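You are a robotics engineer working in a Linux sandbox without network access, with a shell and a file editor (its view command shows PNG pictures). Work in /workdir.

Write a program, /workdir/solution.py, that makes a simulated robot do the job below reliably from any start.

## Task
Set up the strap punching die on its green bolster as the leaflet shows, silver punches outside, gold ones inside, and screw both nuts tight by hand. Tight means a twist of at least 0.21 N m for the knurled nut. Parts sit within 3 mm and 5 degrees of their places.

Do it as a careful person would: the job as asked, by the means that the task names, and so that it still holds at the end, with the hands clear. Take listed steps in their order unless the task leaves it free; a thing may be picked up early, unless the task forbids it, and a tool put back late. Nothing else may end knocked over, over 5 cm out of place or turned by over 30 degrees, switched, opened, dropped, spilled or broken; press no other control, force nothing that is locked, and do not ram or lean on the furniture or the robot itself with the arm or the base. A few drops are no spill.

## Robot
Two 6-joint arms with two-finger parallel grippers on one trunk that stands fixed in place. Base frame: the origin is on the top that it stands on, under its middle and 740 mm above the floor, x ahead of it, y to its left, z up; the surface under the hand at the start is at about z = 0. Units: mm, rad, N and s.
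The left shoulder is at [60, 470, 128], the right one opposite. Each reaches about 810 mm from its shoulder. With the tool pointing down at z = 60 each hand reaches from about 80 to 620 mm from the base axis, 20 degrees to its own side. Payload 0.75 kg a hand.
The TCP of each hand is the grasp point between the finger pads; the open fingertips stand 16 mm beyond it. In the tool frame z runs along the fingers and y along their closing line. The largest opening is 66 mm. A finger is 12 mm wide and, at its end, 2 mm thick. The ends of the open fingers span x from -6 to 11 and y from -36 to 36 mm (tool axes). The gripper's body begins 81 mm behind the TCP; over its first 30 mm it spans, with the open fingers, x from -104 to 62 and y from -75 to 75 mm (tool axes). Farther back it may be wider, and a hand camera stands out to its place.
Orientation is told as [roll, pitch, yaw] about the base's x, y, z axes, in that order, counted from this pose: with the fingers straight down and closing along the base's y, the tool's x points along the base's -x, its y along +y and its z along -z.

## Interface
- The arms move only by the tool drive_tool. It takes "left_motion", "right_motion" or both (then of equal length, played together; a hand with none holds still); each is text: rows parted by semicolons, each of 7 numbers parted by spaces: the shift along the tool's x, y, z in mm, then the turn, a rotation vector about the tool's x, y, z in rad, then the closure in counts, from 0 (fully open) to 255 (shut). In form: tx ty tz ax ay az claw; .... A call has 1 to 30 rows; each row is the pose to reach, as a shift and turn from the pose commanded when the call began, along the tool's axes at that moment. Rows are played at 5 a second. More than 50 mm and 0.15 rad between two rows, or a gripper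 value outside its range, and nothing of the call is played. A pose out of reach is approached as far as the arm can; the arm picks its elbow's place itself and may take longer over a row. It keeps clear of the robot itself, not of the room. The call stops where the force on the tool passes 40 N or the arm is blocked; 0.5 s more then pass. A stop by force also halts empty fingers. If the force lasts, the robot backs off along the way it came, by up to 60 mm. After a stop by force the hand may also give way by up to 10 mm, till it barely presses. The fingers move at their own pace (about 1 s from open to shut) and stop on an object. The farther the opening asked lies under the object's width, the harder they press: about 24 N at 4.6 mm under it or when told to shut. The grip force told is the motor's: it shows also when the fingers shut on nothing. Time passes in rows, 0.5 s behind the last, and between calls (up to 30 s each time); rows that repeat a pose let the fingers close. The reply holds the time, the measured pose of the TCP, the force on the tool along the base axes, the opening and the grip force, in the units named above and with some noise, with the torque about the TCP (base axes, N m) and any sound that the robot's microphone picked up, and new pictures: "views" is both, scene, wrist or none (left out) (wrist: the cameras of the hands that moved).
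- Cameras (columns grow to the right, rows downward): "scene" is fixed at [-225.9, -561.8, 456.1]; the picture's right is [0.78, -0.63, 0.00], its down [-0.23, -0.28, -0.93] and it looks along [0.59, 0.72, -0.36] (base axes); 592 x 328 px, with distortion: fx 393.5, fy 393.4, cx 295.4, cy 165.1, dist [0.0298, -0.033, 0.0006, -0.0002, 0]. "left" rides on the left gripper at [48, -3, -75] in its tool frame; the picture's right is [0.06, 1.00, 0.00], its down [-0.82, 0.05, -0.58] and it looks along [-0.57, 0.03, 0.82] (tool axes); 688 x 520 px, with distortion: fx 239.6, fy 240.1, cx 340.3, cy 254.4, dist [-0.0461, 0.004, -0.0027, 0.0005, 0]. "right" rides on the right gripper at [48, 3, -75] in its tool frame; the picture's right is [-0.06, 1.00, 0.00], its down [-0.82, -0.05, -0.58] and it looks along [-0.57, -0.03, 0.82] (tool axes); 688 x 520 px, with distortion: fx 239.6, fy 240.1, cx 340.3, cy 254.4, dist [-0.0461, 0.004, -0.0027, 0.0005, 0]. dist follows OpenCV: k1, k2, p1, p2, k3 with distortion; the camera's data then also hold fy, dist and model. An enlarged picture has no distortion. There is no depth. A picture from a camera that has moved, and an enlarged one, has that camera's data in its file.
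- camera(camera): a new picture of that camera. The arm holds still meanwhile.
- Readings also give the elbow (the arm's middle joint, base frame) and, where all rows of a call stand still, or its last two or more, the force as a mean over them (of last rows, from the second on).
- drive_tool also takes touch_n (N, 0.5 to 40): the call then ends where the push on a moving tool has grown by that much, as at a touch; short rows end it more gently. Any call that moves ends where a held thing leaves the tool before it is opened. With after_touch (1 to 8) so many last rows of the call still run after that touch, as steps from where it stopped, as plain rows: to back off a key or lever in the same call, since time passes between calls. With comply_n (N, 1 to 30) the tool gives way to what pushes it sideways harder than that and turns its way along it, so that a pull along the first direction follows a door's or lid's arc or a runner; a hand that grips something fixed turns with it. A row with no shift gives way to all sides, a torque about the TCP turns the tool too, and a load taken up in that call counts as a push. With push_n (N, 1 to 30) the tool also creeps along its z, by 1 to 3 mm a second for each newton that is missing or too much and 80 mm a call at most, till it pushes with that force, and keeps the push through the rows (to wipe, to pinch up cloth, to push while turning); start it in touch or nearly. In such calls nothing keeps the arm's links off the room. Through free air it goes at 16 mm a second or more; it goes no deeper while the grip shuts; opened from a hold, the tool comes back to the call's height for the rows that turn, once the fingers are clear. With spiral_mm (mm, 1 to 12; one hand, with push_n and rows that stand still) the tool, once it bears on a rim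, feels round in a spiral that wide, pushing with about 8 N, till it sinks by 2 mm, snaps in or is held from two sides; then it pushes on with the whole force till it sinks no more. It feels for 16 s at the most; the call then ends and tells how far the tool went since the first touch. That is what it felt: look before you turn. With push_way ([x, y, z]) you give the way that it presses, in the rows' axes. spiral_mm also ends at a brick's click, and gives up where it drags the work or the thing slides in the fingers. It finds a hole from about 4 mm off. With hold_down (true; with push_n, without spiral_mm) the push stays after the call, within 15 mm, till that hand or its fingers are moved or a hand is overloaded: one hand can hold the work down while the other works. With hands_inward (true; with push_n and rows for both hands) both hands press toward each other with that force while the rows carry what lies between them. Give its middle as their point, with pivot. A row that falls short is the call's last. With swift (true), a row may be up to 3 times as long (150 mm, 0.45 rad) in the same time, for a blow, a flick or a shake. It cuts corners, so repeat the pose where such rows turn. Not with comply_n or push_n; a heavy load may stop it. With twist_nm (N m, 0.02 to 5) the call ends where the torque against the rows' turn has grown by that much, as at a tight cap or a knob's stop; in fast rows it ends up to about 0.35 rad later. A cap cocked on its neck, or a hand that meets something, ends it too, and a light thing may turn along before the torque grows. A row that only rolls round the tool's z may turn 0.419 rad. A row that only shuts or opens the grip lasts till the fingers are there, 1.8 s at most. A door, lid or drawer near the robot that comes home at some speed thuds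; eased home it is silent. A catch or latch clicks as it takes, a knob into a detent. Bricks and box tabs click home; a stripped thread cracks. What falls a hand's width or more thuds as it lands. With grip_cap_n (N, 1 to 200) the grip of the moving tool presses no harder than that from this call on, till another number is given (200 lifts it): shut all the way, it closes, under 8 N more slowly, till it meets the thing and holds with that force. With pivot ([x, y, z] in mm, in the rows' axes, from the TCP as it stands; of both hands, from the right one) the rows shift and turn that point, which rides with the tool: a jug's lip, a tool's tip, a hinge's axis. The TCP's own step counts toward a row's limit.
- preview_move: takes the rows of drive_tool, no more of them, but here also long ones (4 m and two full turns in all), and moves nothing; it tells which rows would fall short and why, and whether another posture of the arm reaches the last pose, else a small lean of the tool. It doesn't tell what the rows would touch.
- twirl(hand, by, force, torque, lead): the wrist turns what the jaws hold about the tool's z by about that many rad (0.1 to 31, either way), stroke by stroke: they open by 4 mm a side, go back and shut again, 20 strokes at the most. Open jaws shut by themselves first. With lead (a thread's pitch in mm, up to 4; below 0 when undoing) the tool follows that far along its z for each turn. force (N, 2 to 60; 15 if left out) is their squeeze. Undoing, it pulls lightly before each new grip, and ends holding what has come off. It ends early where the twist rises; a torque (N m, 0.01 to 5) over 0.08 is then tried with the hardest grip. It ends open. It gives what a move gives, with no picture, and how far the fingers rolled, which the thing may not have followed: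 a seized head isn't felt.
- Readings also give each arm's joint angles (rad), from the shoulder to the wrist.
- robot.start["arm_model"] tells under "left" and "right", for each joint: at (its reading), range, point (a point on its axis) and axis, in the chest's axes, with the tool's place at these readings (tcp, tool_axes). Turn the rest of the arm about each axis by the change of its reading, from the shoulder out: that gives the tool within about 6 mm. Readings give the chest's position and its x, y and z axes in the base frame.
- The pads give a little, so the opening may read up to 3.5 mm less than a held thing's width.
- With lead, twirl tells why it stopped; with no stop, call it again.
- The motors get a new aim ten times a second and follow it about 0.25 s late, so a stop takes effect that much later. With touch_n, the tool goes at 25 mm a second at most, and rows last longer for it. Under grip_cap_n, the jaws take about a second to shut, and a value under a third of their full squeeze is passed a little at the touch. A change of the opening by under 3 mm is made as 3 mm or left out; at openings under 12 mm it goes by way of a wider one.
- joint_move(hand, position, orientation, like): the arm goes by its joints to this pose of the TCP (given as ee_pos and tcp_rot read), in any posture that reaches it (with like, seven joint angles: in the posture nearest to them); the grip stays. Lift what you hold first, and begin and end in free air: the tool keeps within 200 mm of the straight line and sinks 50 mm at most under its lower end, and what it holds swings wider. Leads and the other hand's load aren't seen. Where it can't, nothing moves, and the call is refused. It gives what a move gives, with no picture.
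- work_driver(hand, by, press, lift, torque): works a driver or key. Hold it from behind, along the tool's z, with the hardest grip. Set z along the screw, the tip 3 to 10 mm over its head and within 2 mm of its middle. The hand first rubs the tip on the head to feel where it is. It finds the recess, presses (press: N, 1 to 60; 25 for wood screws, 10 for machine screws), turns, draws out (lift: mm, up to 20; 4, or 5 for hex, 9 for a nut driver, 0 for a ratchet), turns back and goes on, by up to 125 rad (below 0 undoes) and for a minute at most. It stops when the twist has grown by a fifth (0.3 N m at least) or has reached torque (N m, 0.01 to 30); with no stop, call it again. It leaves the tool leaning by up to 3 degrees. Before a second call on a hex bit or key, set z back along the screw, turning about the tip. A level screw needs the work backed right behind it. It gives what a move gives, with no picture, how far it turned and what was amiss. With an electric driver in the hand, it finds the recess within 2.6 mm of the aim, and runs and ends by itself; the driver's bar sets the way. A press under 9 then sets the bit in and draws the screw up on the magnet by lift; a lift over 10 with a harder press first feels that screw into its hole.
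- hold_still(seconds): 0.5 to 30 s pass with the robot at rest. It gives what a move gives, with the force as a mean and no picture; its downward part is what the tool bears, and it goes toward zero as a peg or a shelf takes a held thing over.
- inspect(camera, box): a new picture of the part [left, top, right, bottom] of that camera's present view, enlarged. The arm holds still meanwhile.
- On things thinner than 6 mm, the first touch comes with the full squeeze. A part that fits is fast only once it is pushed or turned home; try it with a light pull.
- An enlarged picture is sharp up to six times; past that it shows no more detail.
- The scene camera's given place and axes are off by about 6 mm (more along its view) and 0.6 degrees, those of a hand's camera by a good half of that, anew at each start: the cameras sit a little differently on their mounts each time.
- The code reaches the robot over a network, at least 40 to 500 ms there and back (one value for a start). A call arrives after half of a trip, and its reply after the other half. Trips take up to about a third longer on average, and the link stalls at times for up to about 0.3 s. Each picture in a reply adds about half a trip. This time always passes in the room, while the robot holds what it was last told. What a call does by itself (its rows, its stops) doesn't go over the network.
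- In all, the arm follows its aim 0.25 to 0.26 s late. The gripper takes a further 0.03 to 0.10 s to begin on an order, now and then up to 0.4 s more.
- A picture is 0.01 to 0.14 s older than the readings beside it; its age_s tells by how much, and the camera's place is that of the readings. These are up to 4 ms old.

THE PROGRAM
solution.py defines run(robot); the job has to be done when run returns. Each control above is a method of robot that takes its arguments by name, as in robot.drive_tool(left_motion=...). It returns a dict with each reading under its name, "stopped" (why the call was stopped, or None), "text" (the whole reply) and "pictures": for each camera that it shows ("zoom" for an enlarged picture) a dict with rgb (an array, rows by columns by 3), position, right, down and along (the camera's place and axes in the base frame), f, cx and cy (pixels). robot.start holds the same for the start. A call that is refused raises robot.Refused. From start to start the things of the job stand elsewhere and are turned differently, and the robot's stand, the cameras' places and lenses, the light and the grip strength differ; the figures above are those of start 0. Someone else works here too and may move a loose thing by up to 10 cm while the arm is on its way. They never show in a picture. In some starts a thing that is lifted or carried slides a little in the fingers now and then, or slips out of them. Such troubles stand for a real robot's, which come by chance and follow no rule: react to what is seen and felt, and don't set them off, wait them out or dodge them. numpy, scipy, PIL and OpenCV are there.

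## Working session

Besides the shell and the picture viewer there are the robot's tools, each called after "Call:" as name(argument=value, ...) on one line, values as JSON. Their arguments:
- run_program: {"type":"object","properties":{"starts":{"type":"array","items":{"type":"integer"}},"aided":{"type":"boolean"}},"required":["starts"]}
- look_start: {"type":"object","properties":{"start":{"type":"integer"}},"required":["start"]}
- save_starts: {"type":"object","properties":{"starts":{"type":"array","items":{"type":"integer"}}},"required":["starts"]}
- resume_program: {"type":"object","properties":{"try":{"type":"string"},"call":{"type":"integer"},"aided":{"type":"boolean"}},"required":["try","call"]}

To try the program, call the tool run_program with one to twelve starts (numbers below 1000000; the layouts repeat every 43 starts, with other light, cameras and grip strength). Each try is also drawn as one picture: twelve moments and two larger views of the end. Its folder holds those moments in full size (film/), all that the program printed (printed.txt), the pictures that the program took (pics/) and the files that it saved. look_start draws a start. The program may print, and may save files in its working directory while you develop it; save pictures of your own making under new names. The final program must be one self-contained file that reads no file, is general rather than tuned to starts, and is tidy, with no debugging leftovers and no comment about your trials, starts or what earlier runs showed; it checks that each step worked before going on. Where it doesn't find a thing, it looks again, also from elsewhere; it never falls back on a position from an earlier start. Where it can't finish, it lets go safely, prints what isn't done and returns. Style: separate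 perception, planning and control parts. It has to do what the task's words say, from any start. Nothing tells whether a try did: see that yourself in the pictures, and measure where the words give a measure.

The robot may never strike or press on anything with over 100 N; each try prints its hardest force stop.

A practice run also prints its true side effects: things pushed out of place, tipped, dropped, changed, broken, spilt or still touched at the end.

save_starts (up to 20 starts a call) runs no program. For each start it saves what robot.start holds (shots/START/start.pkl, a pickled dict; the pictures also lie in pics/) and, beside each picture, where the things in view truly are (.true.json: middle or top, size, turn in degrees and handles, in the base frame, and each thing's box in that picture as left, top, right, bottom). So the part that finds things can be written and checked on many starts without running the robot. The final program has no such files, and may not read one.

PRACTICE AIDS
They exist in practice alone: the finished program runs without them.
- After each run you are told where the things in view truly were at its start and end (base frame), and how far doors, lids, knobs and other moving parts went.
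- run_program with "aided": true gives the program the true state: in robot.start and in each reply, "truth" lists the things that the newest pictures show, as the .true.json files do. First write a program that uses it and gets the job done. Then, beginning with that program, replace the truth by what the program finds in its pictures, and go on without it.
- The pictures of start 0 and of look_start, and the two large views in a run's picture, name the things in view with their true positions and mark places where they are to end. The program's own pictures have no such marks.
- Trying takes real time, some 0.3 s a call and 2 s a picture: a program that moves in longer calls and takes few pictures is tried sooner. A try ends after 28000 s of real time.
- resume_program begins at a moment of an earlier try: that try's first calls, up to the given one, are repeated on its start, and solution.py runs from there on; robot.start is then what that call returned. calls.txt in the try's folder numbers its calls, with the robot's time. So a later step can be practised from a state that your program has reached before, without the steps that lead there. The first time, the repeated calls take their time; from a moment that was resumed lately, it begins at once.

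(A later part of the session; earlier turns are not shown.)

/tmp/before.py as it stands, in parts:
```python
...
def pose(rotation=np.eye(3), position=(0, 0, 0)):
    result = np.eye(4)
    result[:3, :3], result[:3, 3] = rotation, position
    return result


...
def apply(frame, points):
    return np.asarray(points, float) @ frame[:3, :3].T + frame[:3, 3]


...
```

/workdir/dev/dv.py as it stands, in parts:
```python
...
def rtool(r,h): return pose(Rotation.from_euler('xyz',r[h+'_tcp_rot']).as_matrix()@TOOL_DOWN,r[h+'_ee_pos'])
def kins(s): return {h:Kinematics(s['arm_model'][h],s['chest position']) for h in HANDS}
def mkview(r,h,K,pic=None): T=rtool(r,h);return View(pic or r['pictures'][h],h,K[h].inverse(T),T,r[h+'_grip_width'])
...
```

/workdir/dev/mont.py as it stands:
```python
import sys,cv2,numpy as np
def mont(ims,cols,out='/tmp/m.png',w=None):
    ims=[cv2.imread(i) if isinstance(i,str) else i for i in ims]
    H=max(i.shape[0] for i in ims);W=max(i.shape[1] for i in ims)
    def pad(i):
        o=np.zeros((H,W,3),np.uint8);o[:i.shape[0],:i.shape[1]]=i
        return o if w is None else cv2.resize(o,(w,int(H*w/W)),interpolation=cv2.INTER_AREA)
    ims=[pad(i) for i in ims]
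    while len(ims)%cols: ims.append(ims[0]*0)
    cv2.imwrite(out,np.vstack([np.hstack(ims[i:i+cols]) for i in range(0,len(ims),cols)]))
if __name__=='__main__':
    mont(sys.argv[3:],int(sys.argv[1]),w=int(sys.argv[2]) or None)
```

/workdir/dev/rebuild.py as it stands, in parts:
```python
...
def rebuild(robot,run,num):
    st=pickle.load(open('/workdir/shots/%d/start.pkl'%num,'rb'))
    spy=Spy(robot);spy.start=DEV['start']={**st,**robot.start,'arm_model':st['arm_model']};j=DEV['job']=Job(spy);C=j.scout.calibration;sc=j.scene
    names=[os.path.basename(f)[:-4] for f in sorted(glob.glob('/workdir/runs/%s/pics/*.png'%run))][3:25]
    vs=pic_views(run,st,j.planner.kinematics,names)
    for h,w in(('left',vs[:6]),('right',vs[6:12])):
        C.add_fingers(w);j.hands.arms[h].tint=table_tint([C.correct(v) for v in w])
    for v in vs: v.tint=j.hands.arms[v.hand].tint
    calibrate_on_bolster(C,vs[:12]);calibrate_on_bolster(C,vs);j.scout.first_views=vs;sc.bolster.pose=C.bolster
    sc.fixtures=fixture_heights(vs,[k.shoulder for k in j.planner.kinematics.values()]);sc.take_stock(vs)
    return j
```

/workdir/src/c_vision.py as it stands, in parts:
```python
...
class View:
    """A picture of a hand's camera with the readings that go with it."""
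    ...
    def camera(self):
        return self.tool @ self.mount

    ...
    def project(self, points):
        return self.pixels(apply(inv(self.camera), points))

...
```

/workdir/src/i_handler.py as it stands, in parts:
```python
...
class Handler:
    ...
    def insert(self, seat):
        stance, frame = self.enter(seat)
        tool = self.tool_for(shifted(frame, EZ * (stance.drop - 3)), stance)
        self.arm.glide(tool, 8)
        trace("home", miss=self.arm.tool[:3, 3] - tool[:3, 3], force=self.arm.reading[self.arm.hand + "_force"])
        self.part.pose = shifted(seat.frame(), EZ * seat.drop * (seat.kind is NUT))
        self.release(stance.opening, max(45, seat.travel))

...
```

View /tmp/m.png

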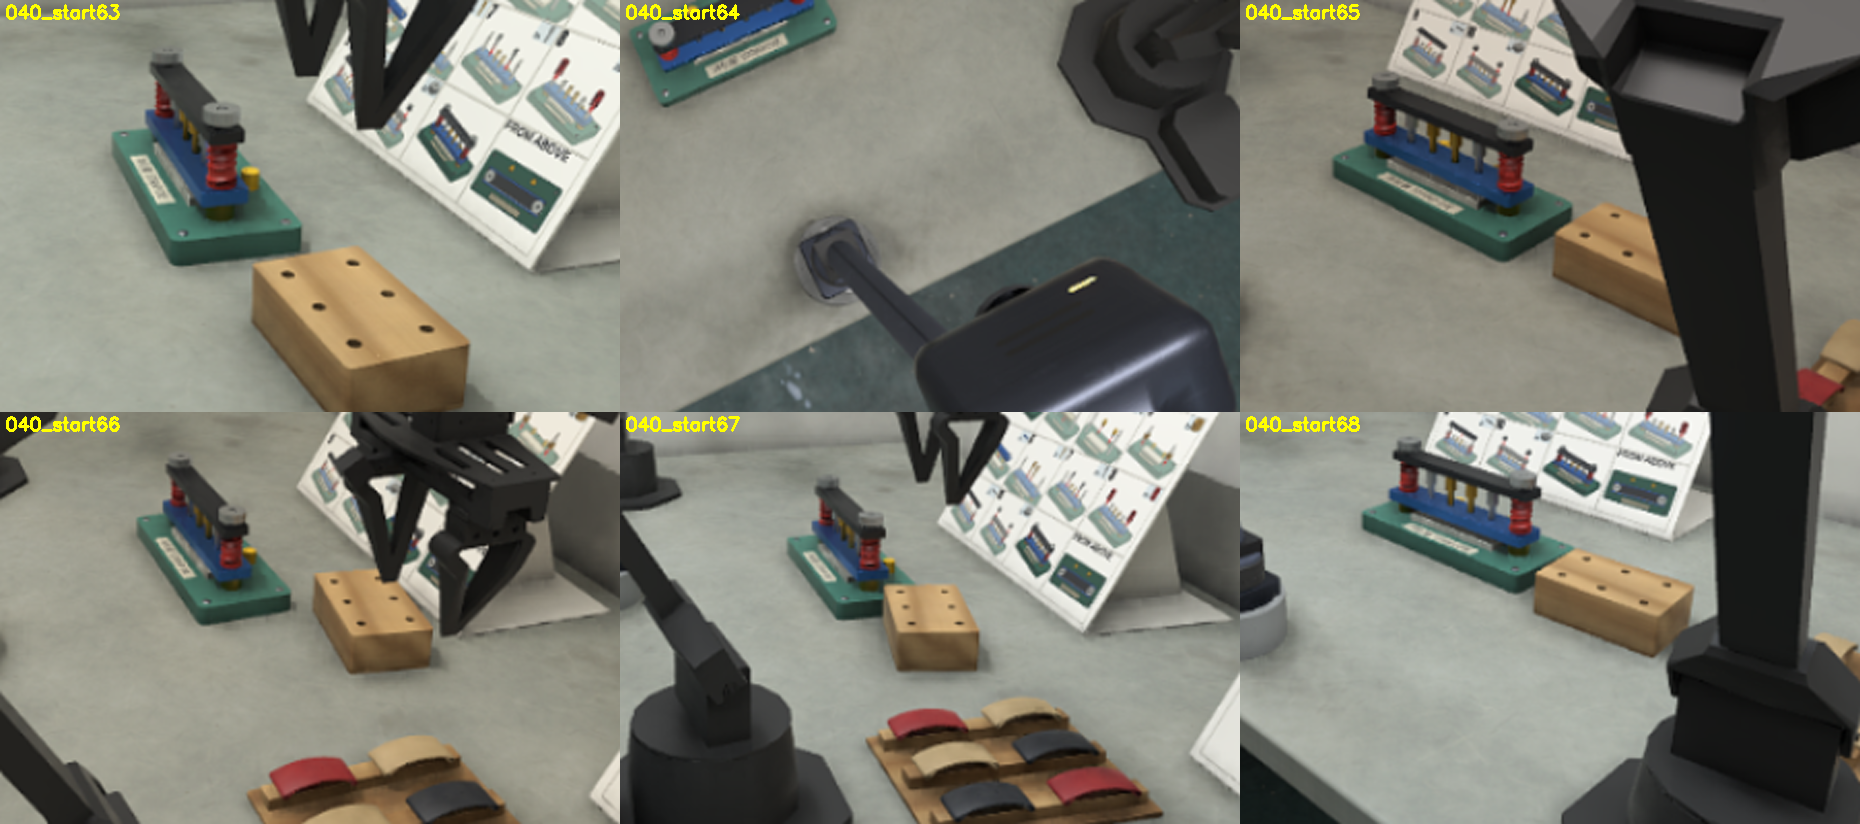

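```bash
cd /workdir && rm -f /tmp/m.png; python3 - <<'EOF'
import sys,glob;sys.path.insert(0,'/workdir/dev')
from mont import mont
fs=[f for f in sorted(glob.glob('/workdir/runs/040_start64/pics/*.png')) if 'zoom' not in f and 'scene' not in f]
n=len(fs);pick=[fs[int(n*s)] for s in (.66,.70,.74,.78,.82,.995)];print([p.split('/')[-1] for p in pick]);mont(pick,3,w=620)
EOF
```

```text
['412_left.png', '441_right.png', '462_right.png', '479_right.png', '502_right.png', '664_left.png']
```

View /tmp/m.png

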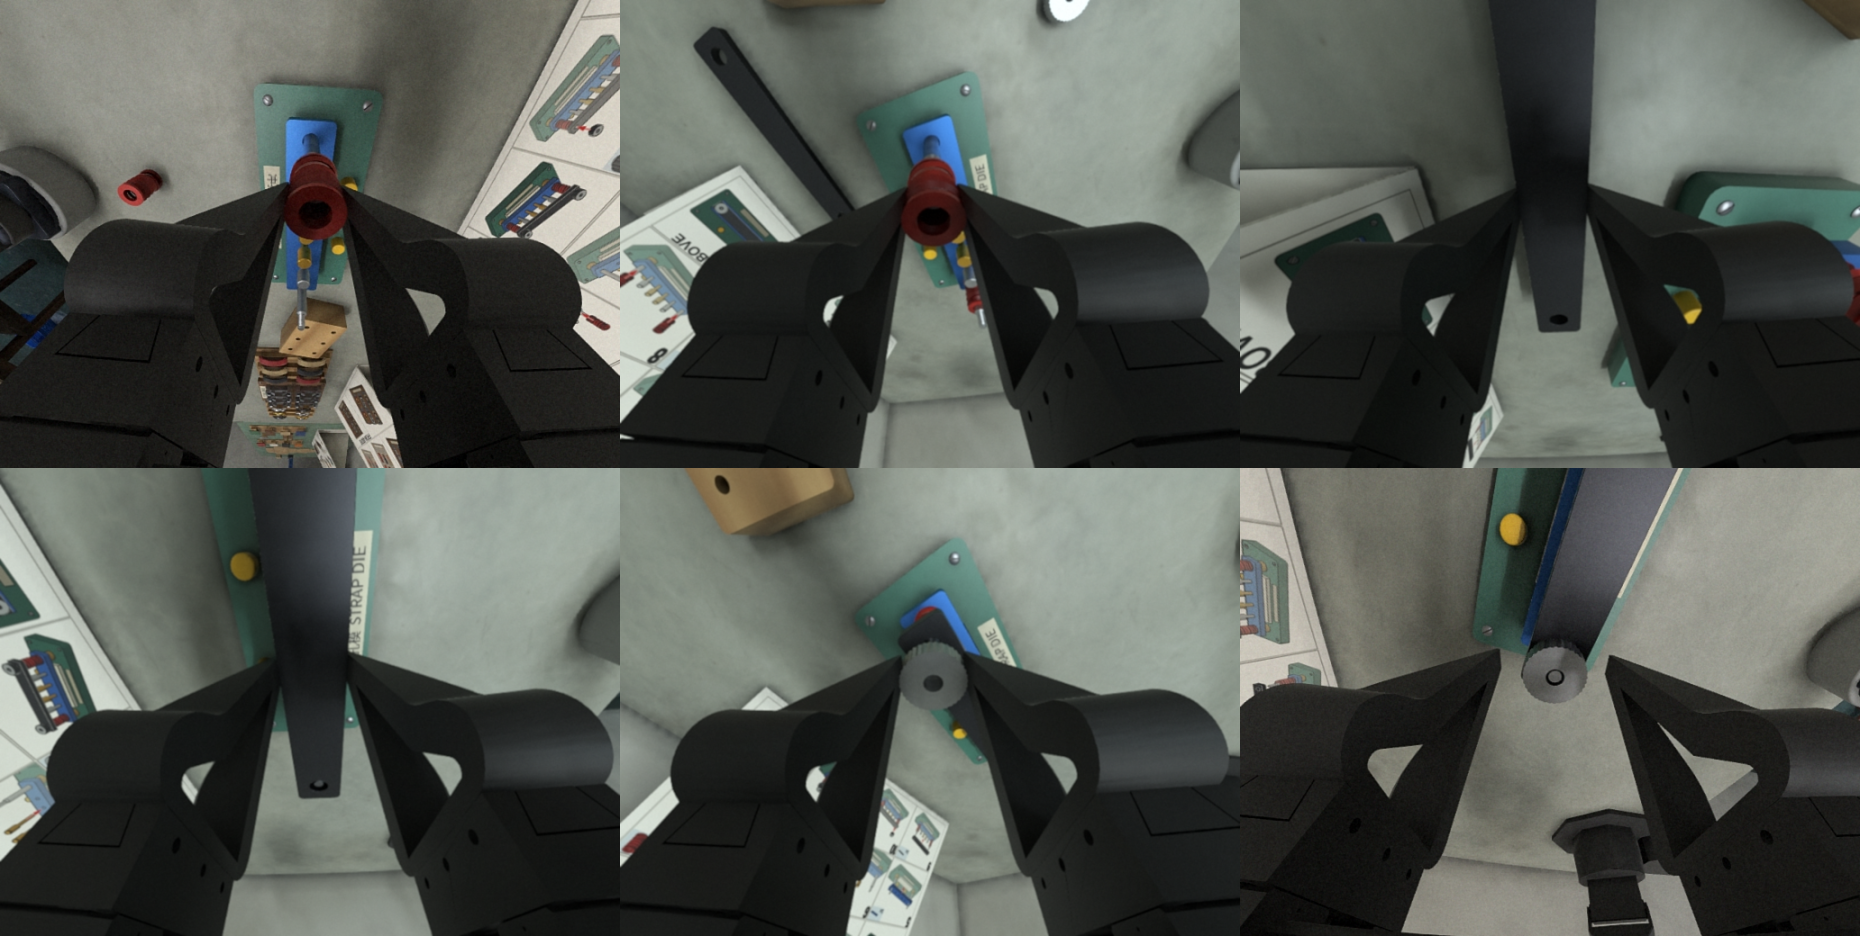

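Call:
run_program(starts=[69,72,75,88,95,117])

```text
start 69: the program ran to its end; ended at 1616 s after 726 calls; force stops 0; side effects: none; picture: runs/041_start69/film.png
truly, at the start (base frame, mm): cutting pad middle [25.0, 157.0, 6.0], turned -115.0 degrees; guide plate middle [414.0, 117.0, 6.0], turned -95.0 degrees; striker bar middle [384.0, -150.0, 5.0], turned -96.0 degrees; wide hole punch middle [255.0, -112.0, 34.0], turned -79.0 degrees; fine hole punch middle [263.0, -156.0, 34.0], turned -79.0 degrees; fine hole punch middle [205.0, -122.0, 34.0], turned -79.0 degrees; wide hole punch middle [222.0, -208.0, 34.0], turned -79.0 degrees; gauge peg middle [214.0, -165.0, 45.0], turned -79.0 degrees; spacer bush middle [233.0, 363.0, 8.0], turned -173.0 degrees; die spring middle [374.0, 412.0, 20.0], turned -133.0 degrees; gauge peg middle [271.0, -199.0, 45.0], turned -79.0 degrees; spacer bush middle [215.0, 104.0, 8.0], turned 74.0 degrees; die spring middle [272.0, 288.0, 20.0], turned 48.0 degrees; knurled nut middle [218.0, 51.0, 8.0], turned 139.0 degrees; knurled nut middle [136.0, 14.0, 8.0], turned 31.0 degrees; slotted loop middle [260.0, -440.0, 24.0], turned 0.0 degrees
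truly, at the end (base frame, mm): cutting pad middle [315.0, 90.0, 24.0], turned 90.0 degrees; guide plate middle [315.0, 90.0, 44.0], turned -90.0 degrees; striker bar middle [315.0, 90.0, 95.0], turned 90.0 degrees; wide hole punch middle [315.0, 137.0, 59.0], turned 75.0 degrees; fine hole punch middle [316.0, 74.0, 59.0], turned -90.0 degrees; fine hole punch middle [315.0, 105.0, 59.0], turned -121.0 degrees; wide hole punch middle [316.0, 42.0, 59.0], turned -45.0 degrees; spacer bush middle [315.0, 178.0, 30.0], turned 33.0 degrees; die spring middle [314.0, 2.0, 70.0], turned 172.0 degrees; gauge peg middle [357.0, 50.0, 23.0], turned -120.0 degrees; spacer bush middle [315.0, 2.0, 30.0], turned 57.0 degrees; die spring middle [316.0, 178.0, 70.0], turned 3.0 degrees; knurled nut middle [315.0, 178.0, 107.0], turned 99.0 degrees; knurled nut middle [315.0, 2.0, 107.0], turned 27.0 degrees; slotted loop middle [260.0, -440.0, 24.0], turned 0.0 degrees; slotted loop middle [260.0, -380.0, 24.0], turned 1.0 degrees
Setback: the left arm did not arrive: stopped in row 6 (left hand): the held thing left the tool; the commanded pose is now the measured one
Setback: the right arm did not arrive: stopped in row 6 (right hand): the held thing left the tool; the commanded pose is now the measured one
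The die is set up and both nuts are tight.

start 72: the program ran to its end; ended at 1397 s after 623 calls; force stops 0; side effects: none; picture: runs/041_start72/film.png
truly, at the start (base frame, mm): cutting pad middle [183.0, 182.0, 6.0], turned 137.0 degrees; guide plate middle [452.0, 87.0, 6.0], turned -97.0 degrees; striker bar middle [203.0, -9.0, 5.0], turned -82.0 degrees; wide hole punch middle [290.0, -183.0, 34.0], turned -85.0 degrees; fine hole punch middle [294.0, -227.0, 34.0], turned -85.0 degrees; fine hole punch middle [240.0, -188.0, 34.0], turned -85.0 degrees; wide hole punch middle [248.0, -276.0, 34.0], turned -85.0 degrees; gauge peg middle [244.0, -232.0, 45.0], turned -85.0 degrees; spacer bush middle [380.0, 208.0, 8.0], turned -95.0 degrees; die spring middle [305.0, 260.0, 20.0], turned -156.0 degrees; gauge peg middle [298.0, -271.0, 45.0], turned -85.0 degrees; spacer bush middle [323.0, 158.0, 8.0], turned -30.0 degrees; die spring middle [306.0, 352.0, 20.0], turned 141.0 degrees; knurled nut middle [118.0, -216.0, 8.0], turned 121.0 degrees; knurled nut middle [185.0, -329.0, 8.0], turned 22.0 degrees; punch stand middle [269.0, -230.0, 22.0], turned -85.0 degrees
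truly, at the end (base frame, mm): cutting pad middle [315.0, -10.0, 24.0], turned 90.0 degrees; guide plate middle [315.0, -11.0, 44.0], turned 90.0 degrees; striker bar middle [315.0, -11.0, 95.0], turned -90.0 degrees; fine hole punch middle [315.0, -26.0, 59.0], turned -89.0 degrees; fine hole punch middle [315.0, 6.0, 59.0], turned -59.0 degrees; wide hole punch middle [315.0, -59.0, 59.0], turned -44.0 degrees; gauge peg middle [357.0, 30.0, 23.0], turned 31.0 degrees; die spring middle [315.0, -99.0, 70.0], turned 170.0 degrees; gauge peg middle [357.0, -50.0, 23.0], turned -135.0 degrees; spacer bush middle [315.0, -98.0, 30.0], turned -34.0 degrees; die spring middle [315.0, 78.0, 70.0], turned 125.0 degrees; knurled nut middle [315.0, 78.0, 107.0], turned 82.0 degrees; knurled nut middle [315.0, -98.0, 107.0], turned 26.0 degrees; slotted loop middle [260.0, -420.0, 24.0], turned -1.0 degrees; slotted loop middle [260.0, -480.0, 24.0], turned 1.0 degrees; slotted loop middle [350.0, -420.0, 24.0], turned 1.0 degrees
The die is set up and both nuts are tight.

start 75: the program ran to its end; ended at 1144 s after 616 calls; force stops 0; side effects: none; picture: runs/041_start75/film.png
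truly, at the start (base frame, mm): cutting pad middle [169.0, 229.0, 6.0], turned 139.0 degrees; guide plate middle [423.0, 56.0, 6.0], turned -72.0 degrees; striker bar middle [436.0, -254.0, 5.0], turned 100.0 degrees; wide hole punch middle [352.0, -160.0, 34.0], turned -90.0 degrees; fine hole punch middle [352.0, -204.0, 34.0], turned -90.0 degrees; fine hole punch middle [302.0, -160.0, 34.0], turned -90.0 degrees; wide hole punch middle [301.0, -248.0, 34.0], turned -90.0 degrees; gauge peg middle [302.0, -204.0, 45.0], turned -90.0 degrees; spacer bush middle [180.0, 21.0, 8.0], turned 57.0 degrees; die spring middle [310.0, 268.0, 20.0], turned -125.0 degrees; gauge peg middle [351.0, -248.0, 45.0], turned -90.0 degrees; spacer bush middle [228.0, -46.0, 8.0], turned -173.0 degrees; die spring middle [178.0, -100.0, 20.0], turned 139.0 degrees; knurled nut middle [129.0, -42.0, 8.0], turned -170.0 degrees; knurled nut middle [191.0, -183.0, 8.0], turned 128.0 degrees; punch stand middle [327.0, -204.0, 22.0], turned -90.0 degrees
truly, at the end (base frame, mm): cutting pad middle [315.0, -11.0, 24.0], turned 90.0 degrees; guide plate middle [315.0, -11.0, 44.0], turned -90.0 degrees; striker bar middle [315.0, -11.0, 95.0], turned 90.0 degrees; wide hole punch middle [316.0, -58.0, 59.0], turned -30.0 degrees; fine hole punch middle [315.0, -26.0, 59.0], turned -88.0 degrees; fine hole punch middle [316.0, 6.0, 59.0], turned -75.0 degrees; wide hole punch middle [315.0, 38.0, 59.0], turned -45.0 degrees; gauge peg middle [357.0, -50.0, 23.0], turned -120.0 degrees; die spring middle [315.0, 78.0, 70.0], turned -138.0 degrees; gauge peg middle [357.0, 30.0, 23.0], turned 30.0 degrees; spacer bush middle [315.0, -98.0, 30.0], turned 104.0 degrees; die spring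 middle [315.0, -98.0, 70.0], turned 129.0 degrees; knurled nut middle [315.0, 78.0, 107.0], turned -159.0 degrees; knurled nut middle [315.0, -98.0, 107.0], turned 141.0 degrees; slotted loop middle [260.0, -420.0, 24.0], turned -1.0 degrees; slotted loop middle [260.0, -480.0, 24.0], turned 1.0 degrees
The die is set up and both nuts are tight.

start 88: the program ran to its end; ended at 1566 s after 851 calls; force stops 0; side effects: none; picture: runs/041_start88/film.png
truly, at the start (base frame, mm): cutting pad middle [119.0, 119.0, 6.0], turned 106.0 degrees; guide plate middle [432.0, 261.0, 6.0], turned 97.0 degrees; striker bar middle [437.0, -124.0, 5.0], turned -82.0 degrees; wide hole punch middle [329.0, -141.0, 34.0], turned -98.0 degrees; fine hole punch middle [323.0, -184.0, 34.0], turned -98.0 degrees; fine hole punch middle [280.0, -134.0, 34.0], turned -98.0 degrees; wide hole punch middle [267.0, -221.0, 34.0], turned -98.0 degrees; gauge peg middle [274.0, -177.0, 45.0], turned -98.0 degrees; spacer bush middle [207.0, 38.0, 8.0], turned -163.0 degrees; die spring middle [239.0, 83.0, 20.0], turned 87.0 degrees; gauge peg middle [317.0, -228.0, 45.0], turned -98.0 degrees; spacer bush middle [400.0, 412.0, 8.0], turned -150.0 degrees; die spring middle [433.0, 32.0, 20.0], turned -59.0 degrees; knurled nut middle [294.0, -307.0, 8.0], turned 28.0 degrees; punch stand middle [298.0, -181.0, 22.0], turned -98.0 degrees; slotted loop middle [350.0, -370.0, 24.0], turned 1.0 degrees
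truly, at the end (base frame, mm): cutting pad middle [315.0, 40.0, 24.0], turned 90.0 degrees; guide plate middle [315.0, 40.0, 44.0], turned 90.0 degrees; striker bar middle [315.0, 39.0, 95.0], turned -90.0 degrees; wide hole punch middle [314.0, 88.0, 59.0], turned -35.0 degrees; fine hole punch middle [315.0, 24.0, 59.0], turned -44.0 degrees; fine hole punch middle [314.0, 56.0, 59.0], turned -56.0 degrees; wide hole punch middle [315.0, -8.0, 59.0], turned -73.0 degrees; gauge peg middle [357.0, 0.0, 23.0], turned -135.0 degrees; spacer bush middle [315.0, -48.0, 30.0], turned -146.0 degrees; die spring middle [315.0, 128.0, 70.0], turned 27.0 degrees; gauge peg middle [357.0, 80.0, 23.0], turned -110.0 degrees; spacer bush middle [315.0, 128.0, 30.0], turned 136.0 degrees; die spring middle [315.0, -49.0, 70.0], turned -99.0 degrees; knurled nut middle [315.0, 128.0, 107.0], turned -57.0 degrees; knurled nut middle [315.0, -48.0, 107.0], turned -2.0 degrees; slotted loop middle [260.0, -430.0, 24.0], turned 1.0 degrees
Setback: the right arm did not arrive: stopped in row 5 (right hand): the held thing left the tool; the commanded pose is now the measured one
Setback: the right arm did not arrive: stopped in row 1 (right hand): the held thing left the tool; the commanded pose is now the measured one
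Setback: the knurled nut is not where it was
The die is set up and both nuts are tight.

start 95: the program ran to its end; ended at 1358 s after 749 calls; force stops 0; side effects: none; picture: runs/041_start95/film.png
truly, at the start (base frame, mm): cutting pad middle [202.0, -137.0, 6.0], turned 87.0 degrees; guide plate middle [389.0, 65.0, 6.0], turned 156.0 degrees; striker bar middle [413.0, -198.0, 5.0], turned -113.0 degrees; wide hole punch middle [315.0, -347.0, 34.0], turned -101.0 degrees; fine hole punch middle [307.0, -391.0, 34.0], turned -101.0 degrees; fine hole punch middle [266.0, -338.0, 34.0], turned -101.0 degrees; wide hole punch middle [250.0, -425.0, 34.0], turned -101.0 degrees; gauge peg middle [258.0, -382.0, 45.0], turned -101.0 degrees; spacer bush middle [453.0, -34.0, 8.0], turned 119.0 degrees; die spring middle [408.0, 165.0, 20.0], turned -48.0 degrees; gauge peg middle [299.0, -434.0, 45.0], turned -101.0 degrees; spacer bush middle [309.0, 177.0, 8.0], turned -108.0 degrees; die spring middle [217.0, 192.0, 20.0], turned -124.0 degrees; knurled nut middle [71.0, -202.0, 8.0], turned 9.0 degrees; knurled nut middle [112.0, -296.0, 8.0], turned -39.0 degrees; punch stand middle [282.0, -386.0, 22.0], turned -101.0 degrees
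truly, at the end (base frame, mm): cutting pad middle [315.0, -110.0, 24.0], turned 90.0 degrees; guide plate middle [315.0, -110.0, 44.0], turned 90.0 degrees; striker bar middle [315.0, -111.0, 95.0], turned -90.0 degrees; wide hole punch middle [315.0, -158.0, 59.0], turned -30.0 degrees; fine hole punch middle [315.0, -125.0, 59.0], turned -59.0 degrees; fine hole punch middle [314.0, -94.0, 59.0], turned -74.0 degrees; wide hole punch middle [314.0, -62.0, 59.0], turned -44.0 degrees; spacer bush middle [315.0, -198.0, 30.0], turned 156.0 degrees; die spring middle [314.0, -198.0, 70.0], turned -108.0 degrees; gauge peg middle [357.0, -150.0, 23.0], turned -120.0 degrees; die spring middle [315.0, -22.0, 70.0], turned -143.0 degrees; knurled nut middle [315.0, -198.0, 107.0], turned -45.0 degrees; knurled nut middle [315.0, -22.0, 107.0], turned -60.0 degrees; punch stand middle [282.0, -386.0, 22.0], turned -100.0 degrees; slotted loop middle [260.0, -520.0, 24.0], turned -1.0 degrees; slotted loop middle [350.0, -520.0, 24.0], turned 1.0 degrees
Setback: the right arm did not arrive: stopped in row 14 (right hand): the held thing left the tool; the commanded pose is now the measured one
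The die is set up and both nuts are tight.

start 117: the program ran to its end; ended at 1153 s after 650 calls; force stops 0; side effects: none; picture: runs/041_start117/film.png
truly, at the start (base frame, mm): cutting pad middle [323.0, 326.0, 6.0], turned 18.0 degrees; guide plate middle [458.0, -1.0, 6.0], turned 81.0 degrees; striker bar middle [445.0, -268.0, 5.0], turned -106.0 degrees; wide hole punch middle [346.0, -206.0, 34.0], turned -85.0 degrees; fine hole punch middle [350.0, -250.0, 34.0], turned -85.0 degrees; fine hole punch middle [297.0, -211.0, 34.0], turned -85.0 degrees; wide hole punch middle [304.0, -298.0, 34.0], turned -85.0 degrees; gauge peg middle [300.0, -255.0, 45.0], turned -85.0 degrees; spacer bush middle [331.0, 136.0, 8.0], turned -105.0 degrees; die spring middle [462.0, 199.0, 20.0], turned -50.0 degrees; gauge peg middle [354.0, -294.0, 45.0], turned -85.0 degrees; spacer bush middle [251.0, 208.0, 8.0], turned -10.0 degrees; die spring middle [226.0, -16.0, 20.0], turned 45.0 degrees; knurled nut middle [96.0, -35.0, 8.0], turned -178.0 degrees; knurled nut middle [98.0, -118.0, 8.0], turned -159.0 degrees; punch stand middle [325.0, -252.0, 22.0], turned -85.0 degrees
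truly, at the end (base frame, mm): cutting pad middle [315.0, -10.0, 24.0], turned -90.0 degrees; guide plate middle [315.0, -10.0, 44.0], turned 90.0 degrees; striker bar middle [315.0, -11.0, 95.0], turned -90.0 degrees; wide hole punch middle [315.0, -58.0, 59.0], turned -45.0 degrees; fine hole punch middle [315.0, -26.0, 59.0], turned -90.0 degrees; fine hole punch middle [315.0, 6.0, 59.0], turned -59.0 degrees; gauge peg middle [357.0, 30.0, 23.0], turned -135.0 degrees; spacer bush middle [315.0, -98.0, 30.0], turned -99.0 degrees; gauge peg middle [357.0, -50.0, 23.0], turned -120.0 degrees; die spring middle [315.0, -99.0, 70.0], turned 83.0 degrees; knurled nut middle [315.0, 78.0, 107.0], turned 80.0 degrees; knurled nut middle [315.0, -98.0, 107.0], turned 173.0 degrees; slotted loop middle [260.0, -420.0, 24.0], turned -1.0 degrees; slotted loop middle [260.0, -480.0, 24.0], turned 1.0 degrees; slotted loop middle [350.0, -420.0, 24.0], turned 1.0 degrees; slotted loop middle [350.0, -480.0, 24.0], turned -1.0 degrees
Setback: the guide plate is not where it was
The die is set up and both nuts are tight.
```

```bash
cd /workdir && rm -f /tmp/m.png; cat > /tmp/v.py <<'EOF'
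import sys,glob,json;sys.path.insert(0,'/workdir/dev')
from dv import *
def load(f):
    d=json.load(open(f[:-4]+'.json'));u,_,vt=np.linalg.svd(np.c_[d['right'],d['down'],d['along']]);d['rgb']=cv2.imread(f)[...,::-1]
    return View(d,'left',None,pose(u@vt,d['position']),66),d
jobs=[('040_start64','silver L',(315,38,87),95),('041_start72','silver L',(315,38,87),95),('041_start117','silver L',(315,38,87),95),
      ('041_start69','peg L',(357,130,38),0),('041_start95','peg L',(357,-70,38),0),('041_start117','spring L',(315,78,70),0)]
ims=[]
for d,name,p,_ in jobs:
    fs=[f for f in sorted(glob.glob('/workdir/runs/%s/pics/*.png'%d)) if 'scene' not in f];n=len(fs)
    lo,hi=(.55,.80) if 'silver' in name else (.70,.80) if 'spring' in name else (.86,1)
    c=[]
    for f in fs[int(n*lo):int(n*hi)]:
        v,j=load(f);u=v.project(np.array(p,float));dist=norm(v.camera[:3,3]-p)
        if 60<u[0]<630 and 30<u[1]<215 and apply(inv(v.camera),p)[2]>0 and 'zoom' not in f: c.append((f,u,dist))
    for f,u,dist in [c[int(len(c)*s)] for s in(.1,.5,.9)] if c else []:
        im=cv2.imread(f);cv2.circle(im,tuple(int(a) for a in u),26,(255,0,255),1);im=im[:330];cv2.putText(im,d+' '+name+' '+f.split('/')[-1],(5,18),0,.6,(0,255,255),2);ims.append(im)
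mont(ims,3,w=620)
EOF
python3 /tmp/v.py
```

```text
(no output)
```

View /tmp/m.png

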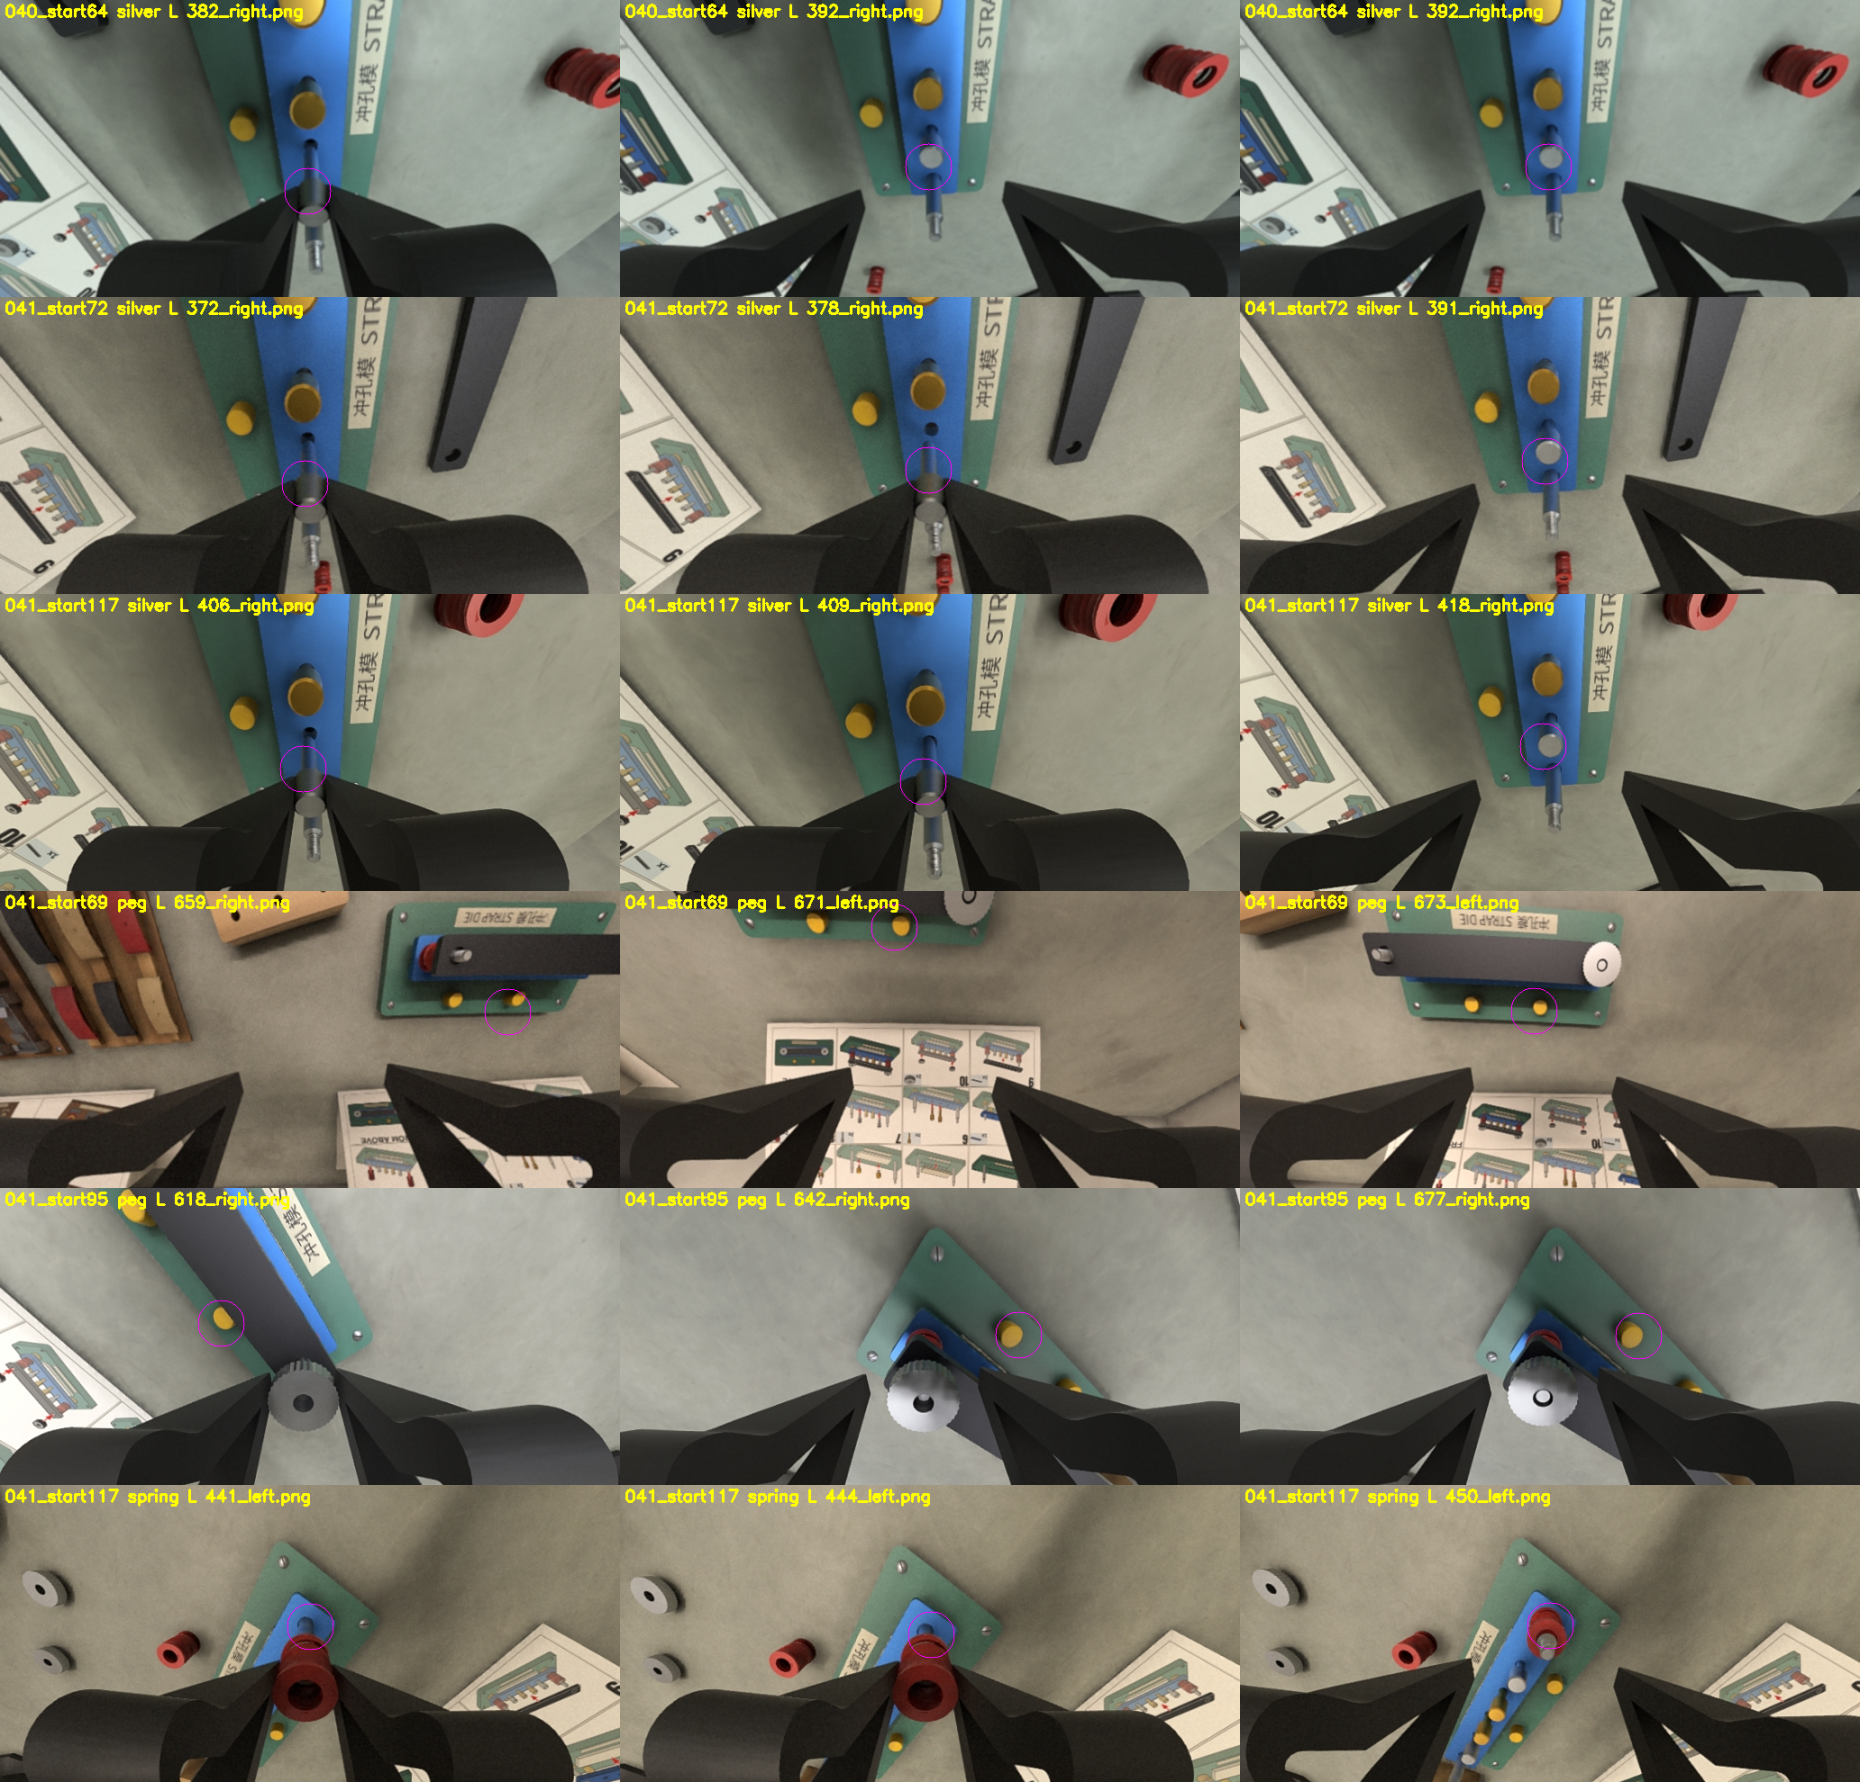

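```bash
cd /workdir && md5sum solution.py runs/040_start63/solution.py runs/041_start117/solution.py && cat runs/04[01]_start*/printed.txt | cut -c1-200 | sed -E 's/row [0-9]+ \((left|right) hand\)/row N/; s/the (left|right) arm/the arm/' | sort | uniq -c; grep -l "left the tool" runs/04[01]_start*/printed.txt | wc -l; grep -cE 'open\(|pickle|/workdir|truth|trace\(' solution.py; grep -nE 'trace\(' solution.py
```

```text
0be3d4d81f8c692f2f7fe6396e216c78  solution.py
0be3d4d81f8c692f2f7fe6396e216c78  runs/040_start63/solution.py
0be3d4d81f8c692f2f7fe6396e216c78  runs/041_start117/solution.py
      8 Setback: the arm did not arrive: stopped in row N: the held thing left the tool; the commanded pose is now the measured one
      1 Setback: the guide plate is not where it was
      2 Setback: the knurled nut is not where it was
      1 Setback: the spacer bush is not where it was
     12 The die is set up and both nuts are tight.
5
2
1706:    def retrace(self, orders):
1719:                self.retrace([self.command, *batch])
```

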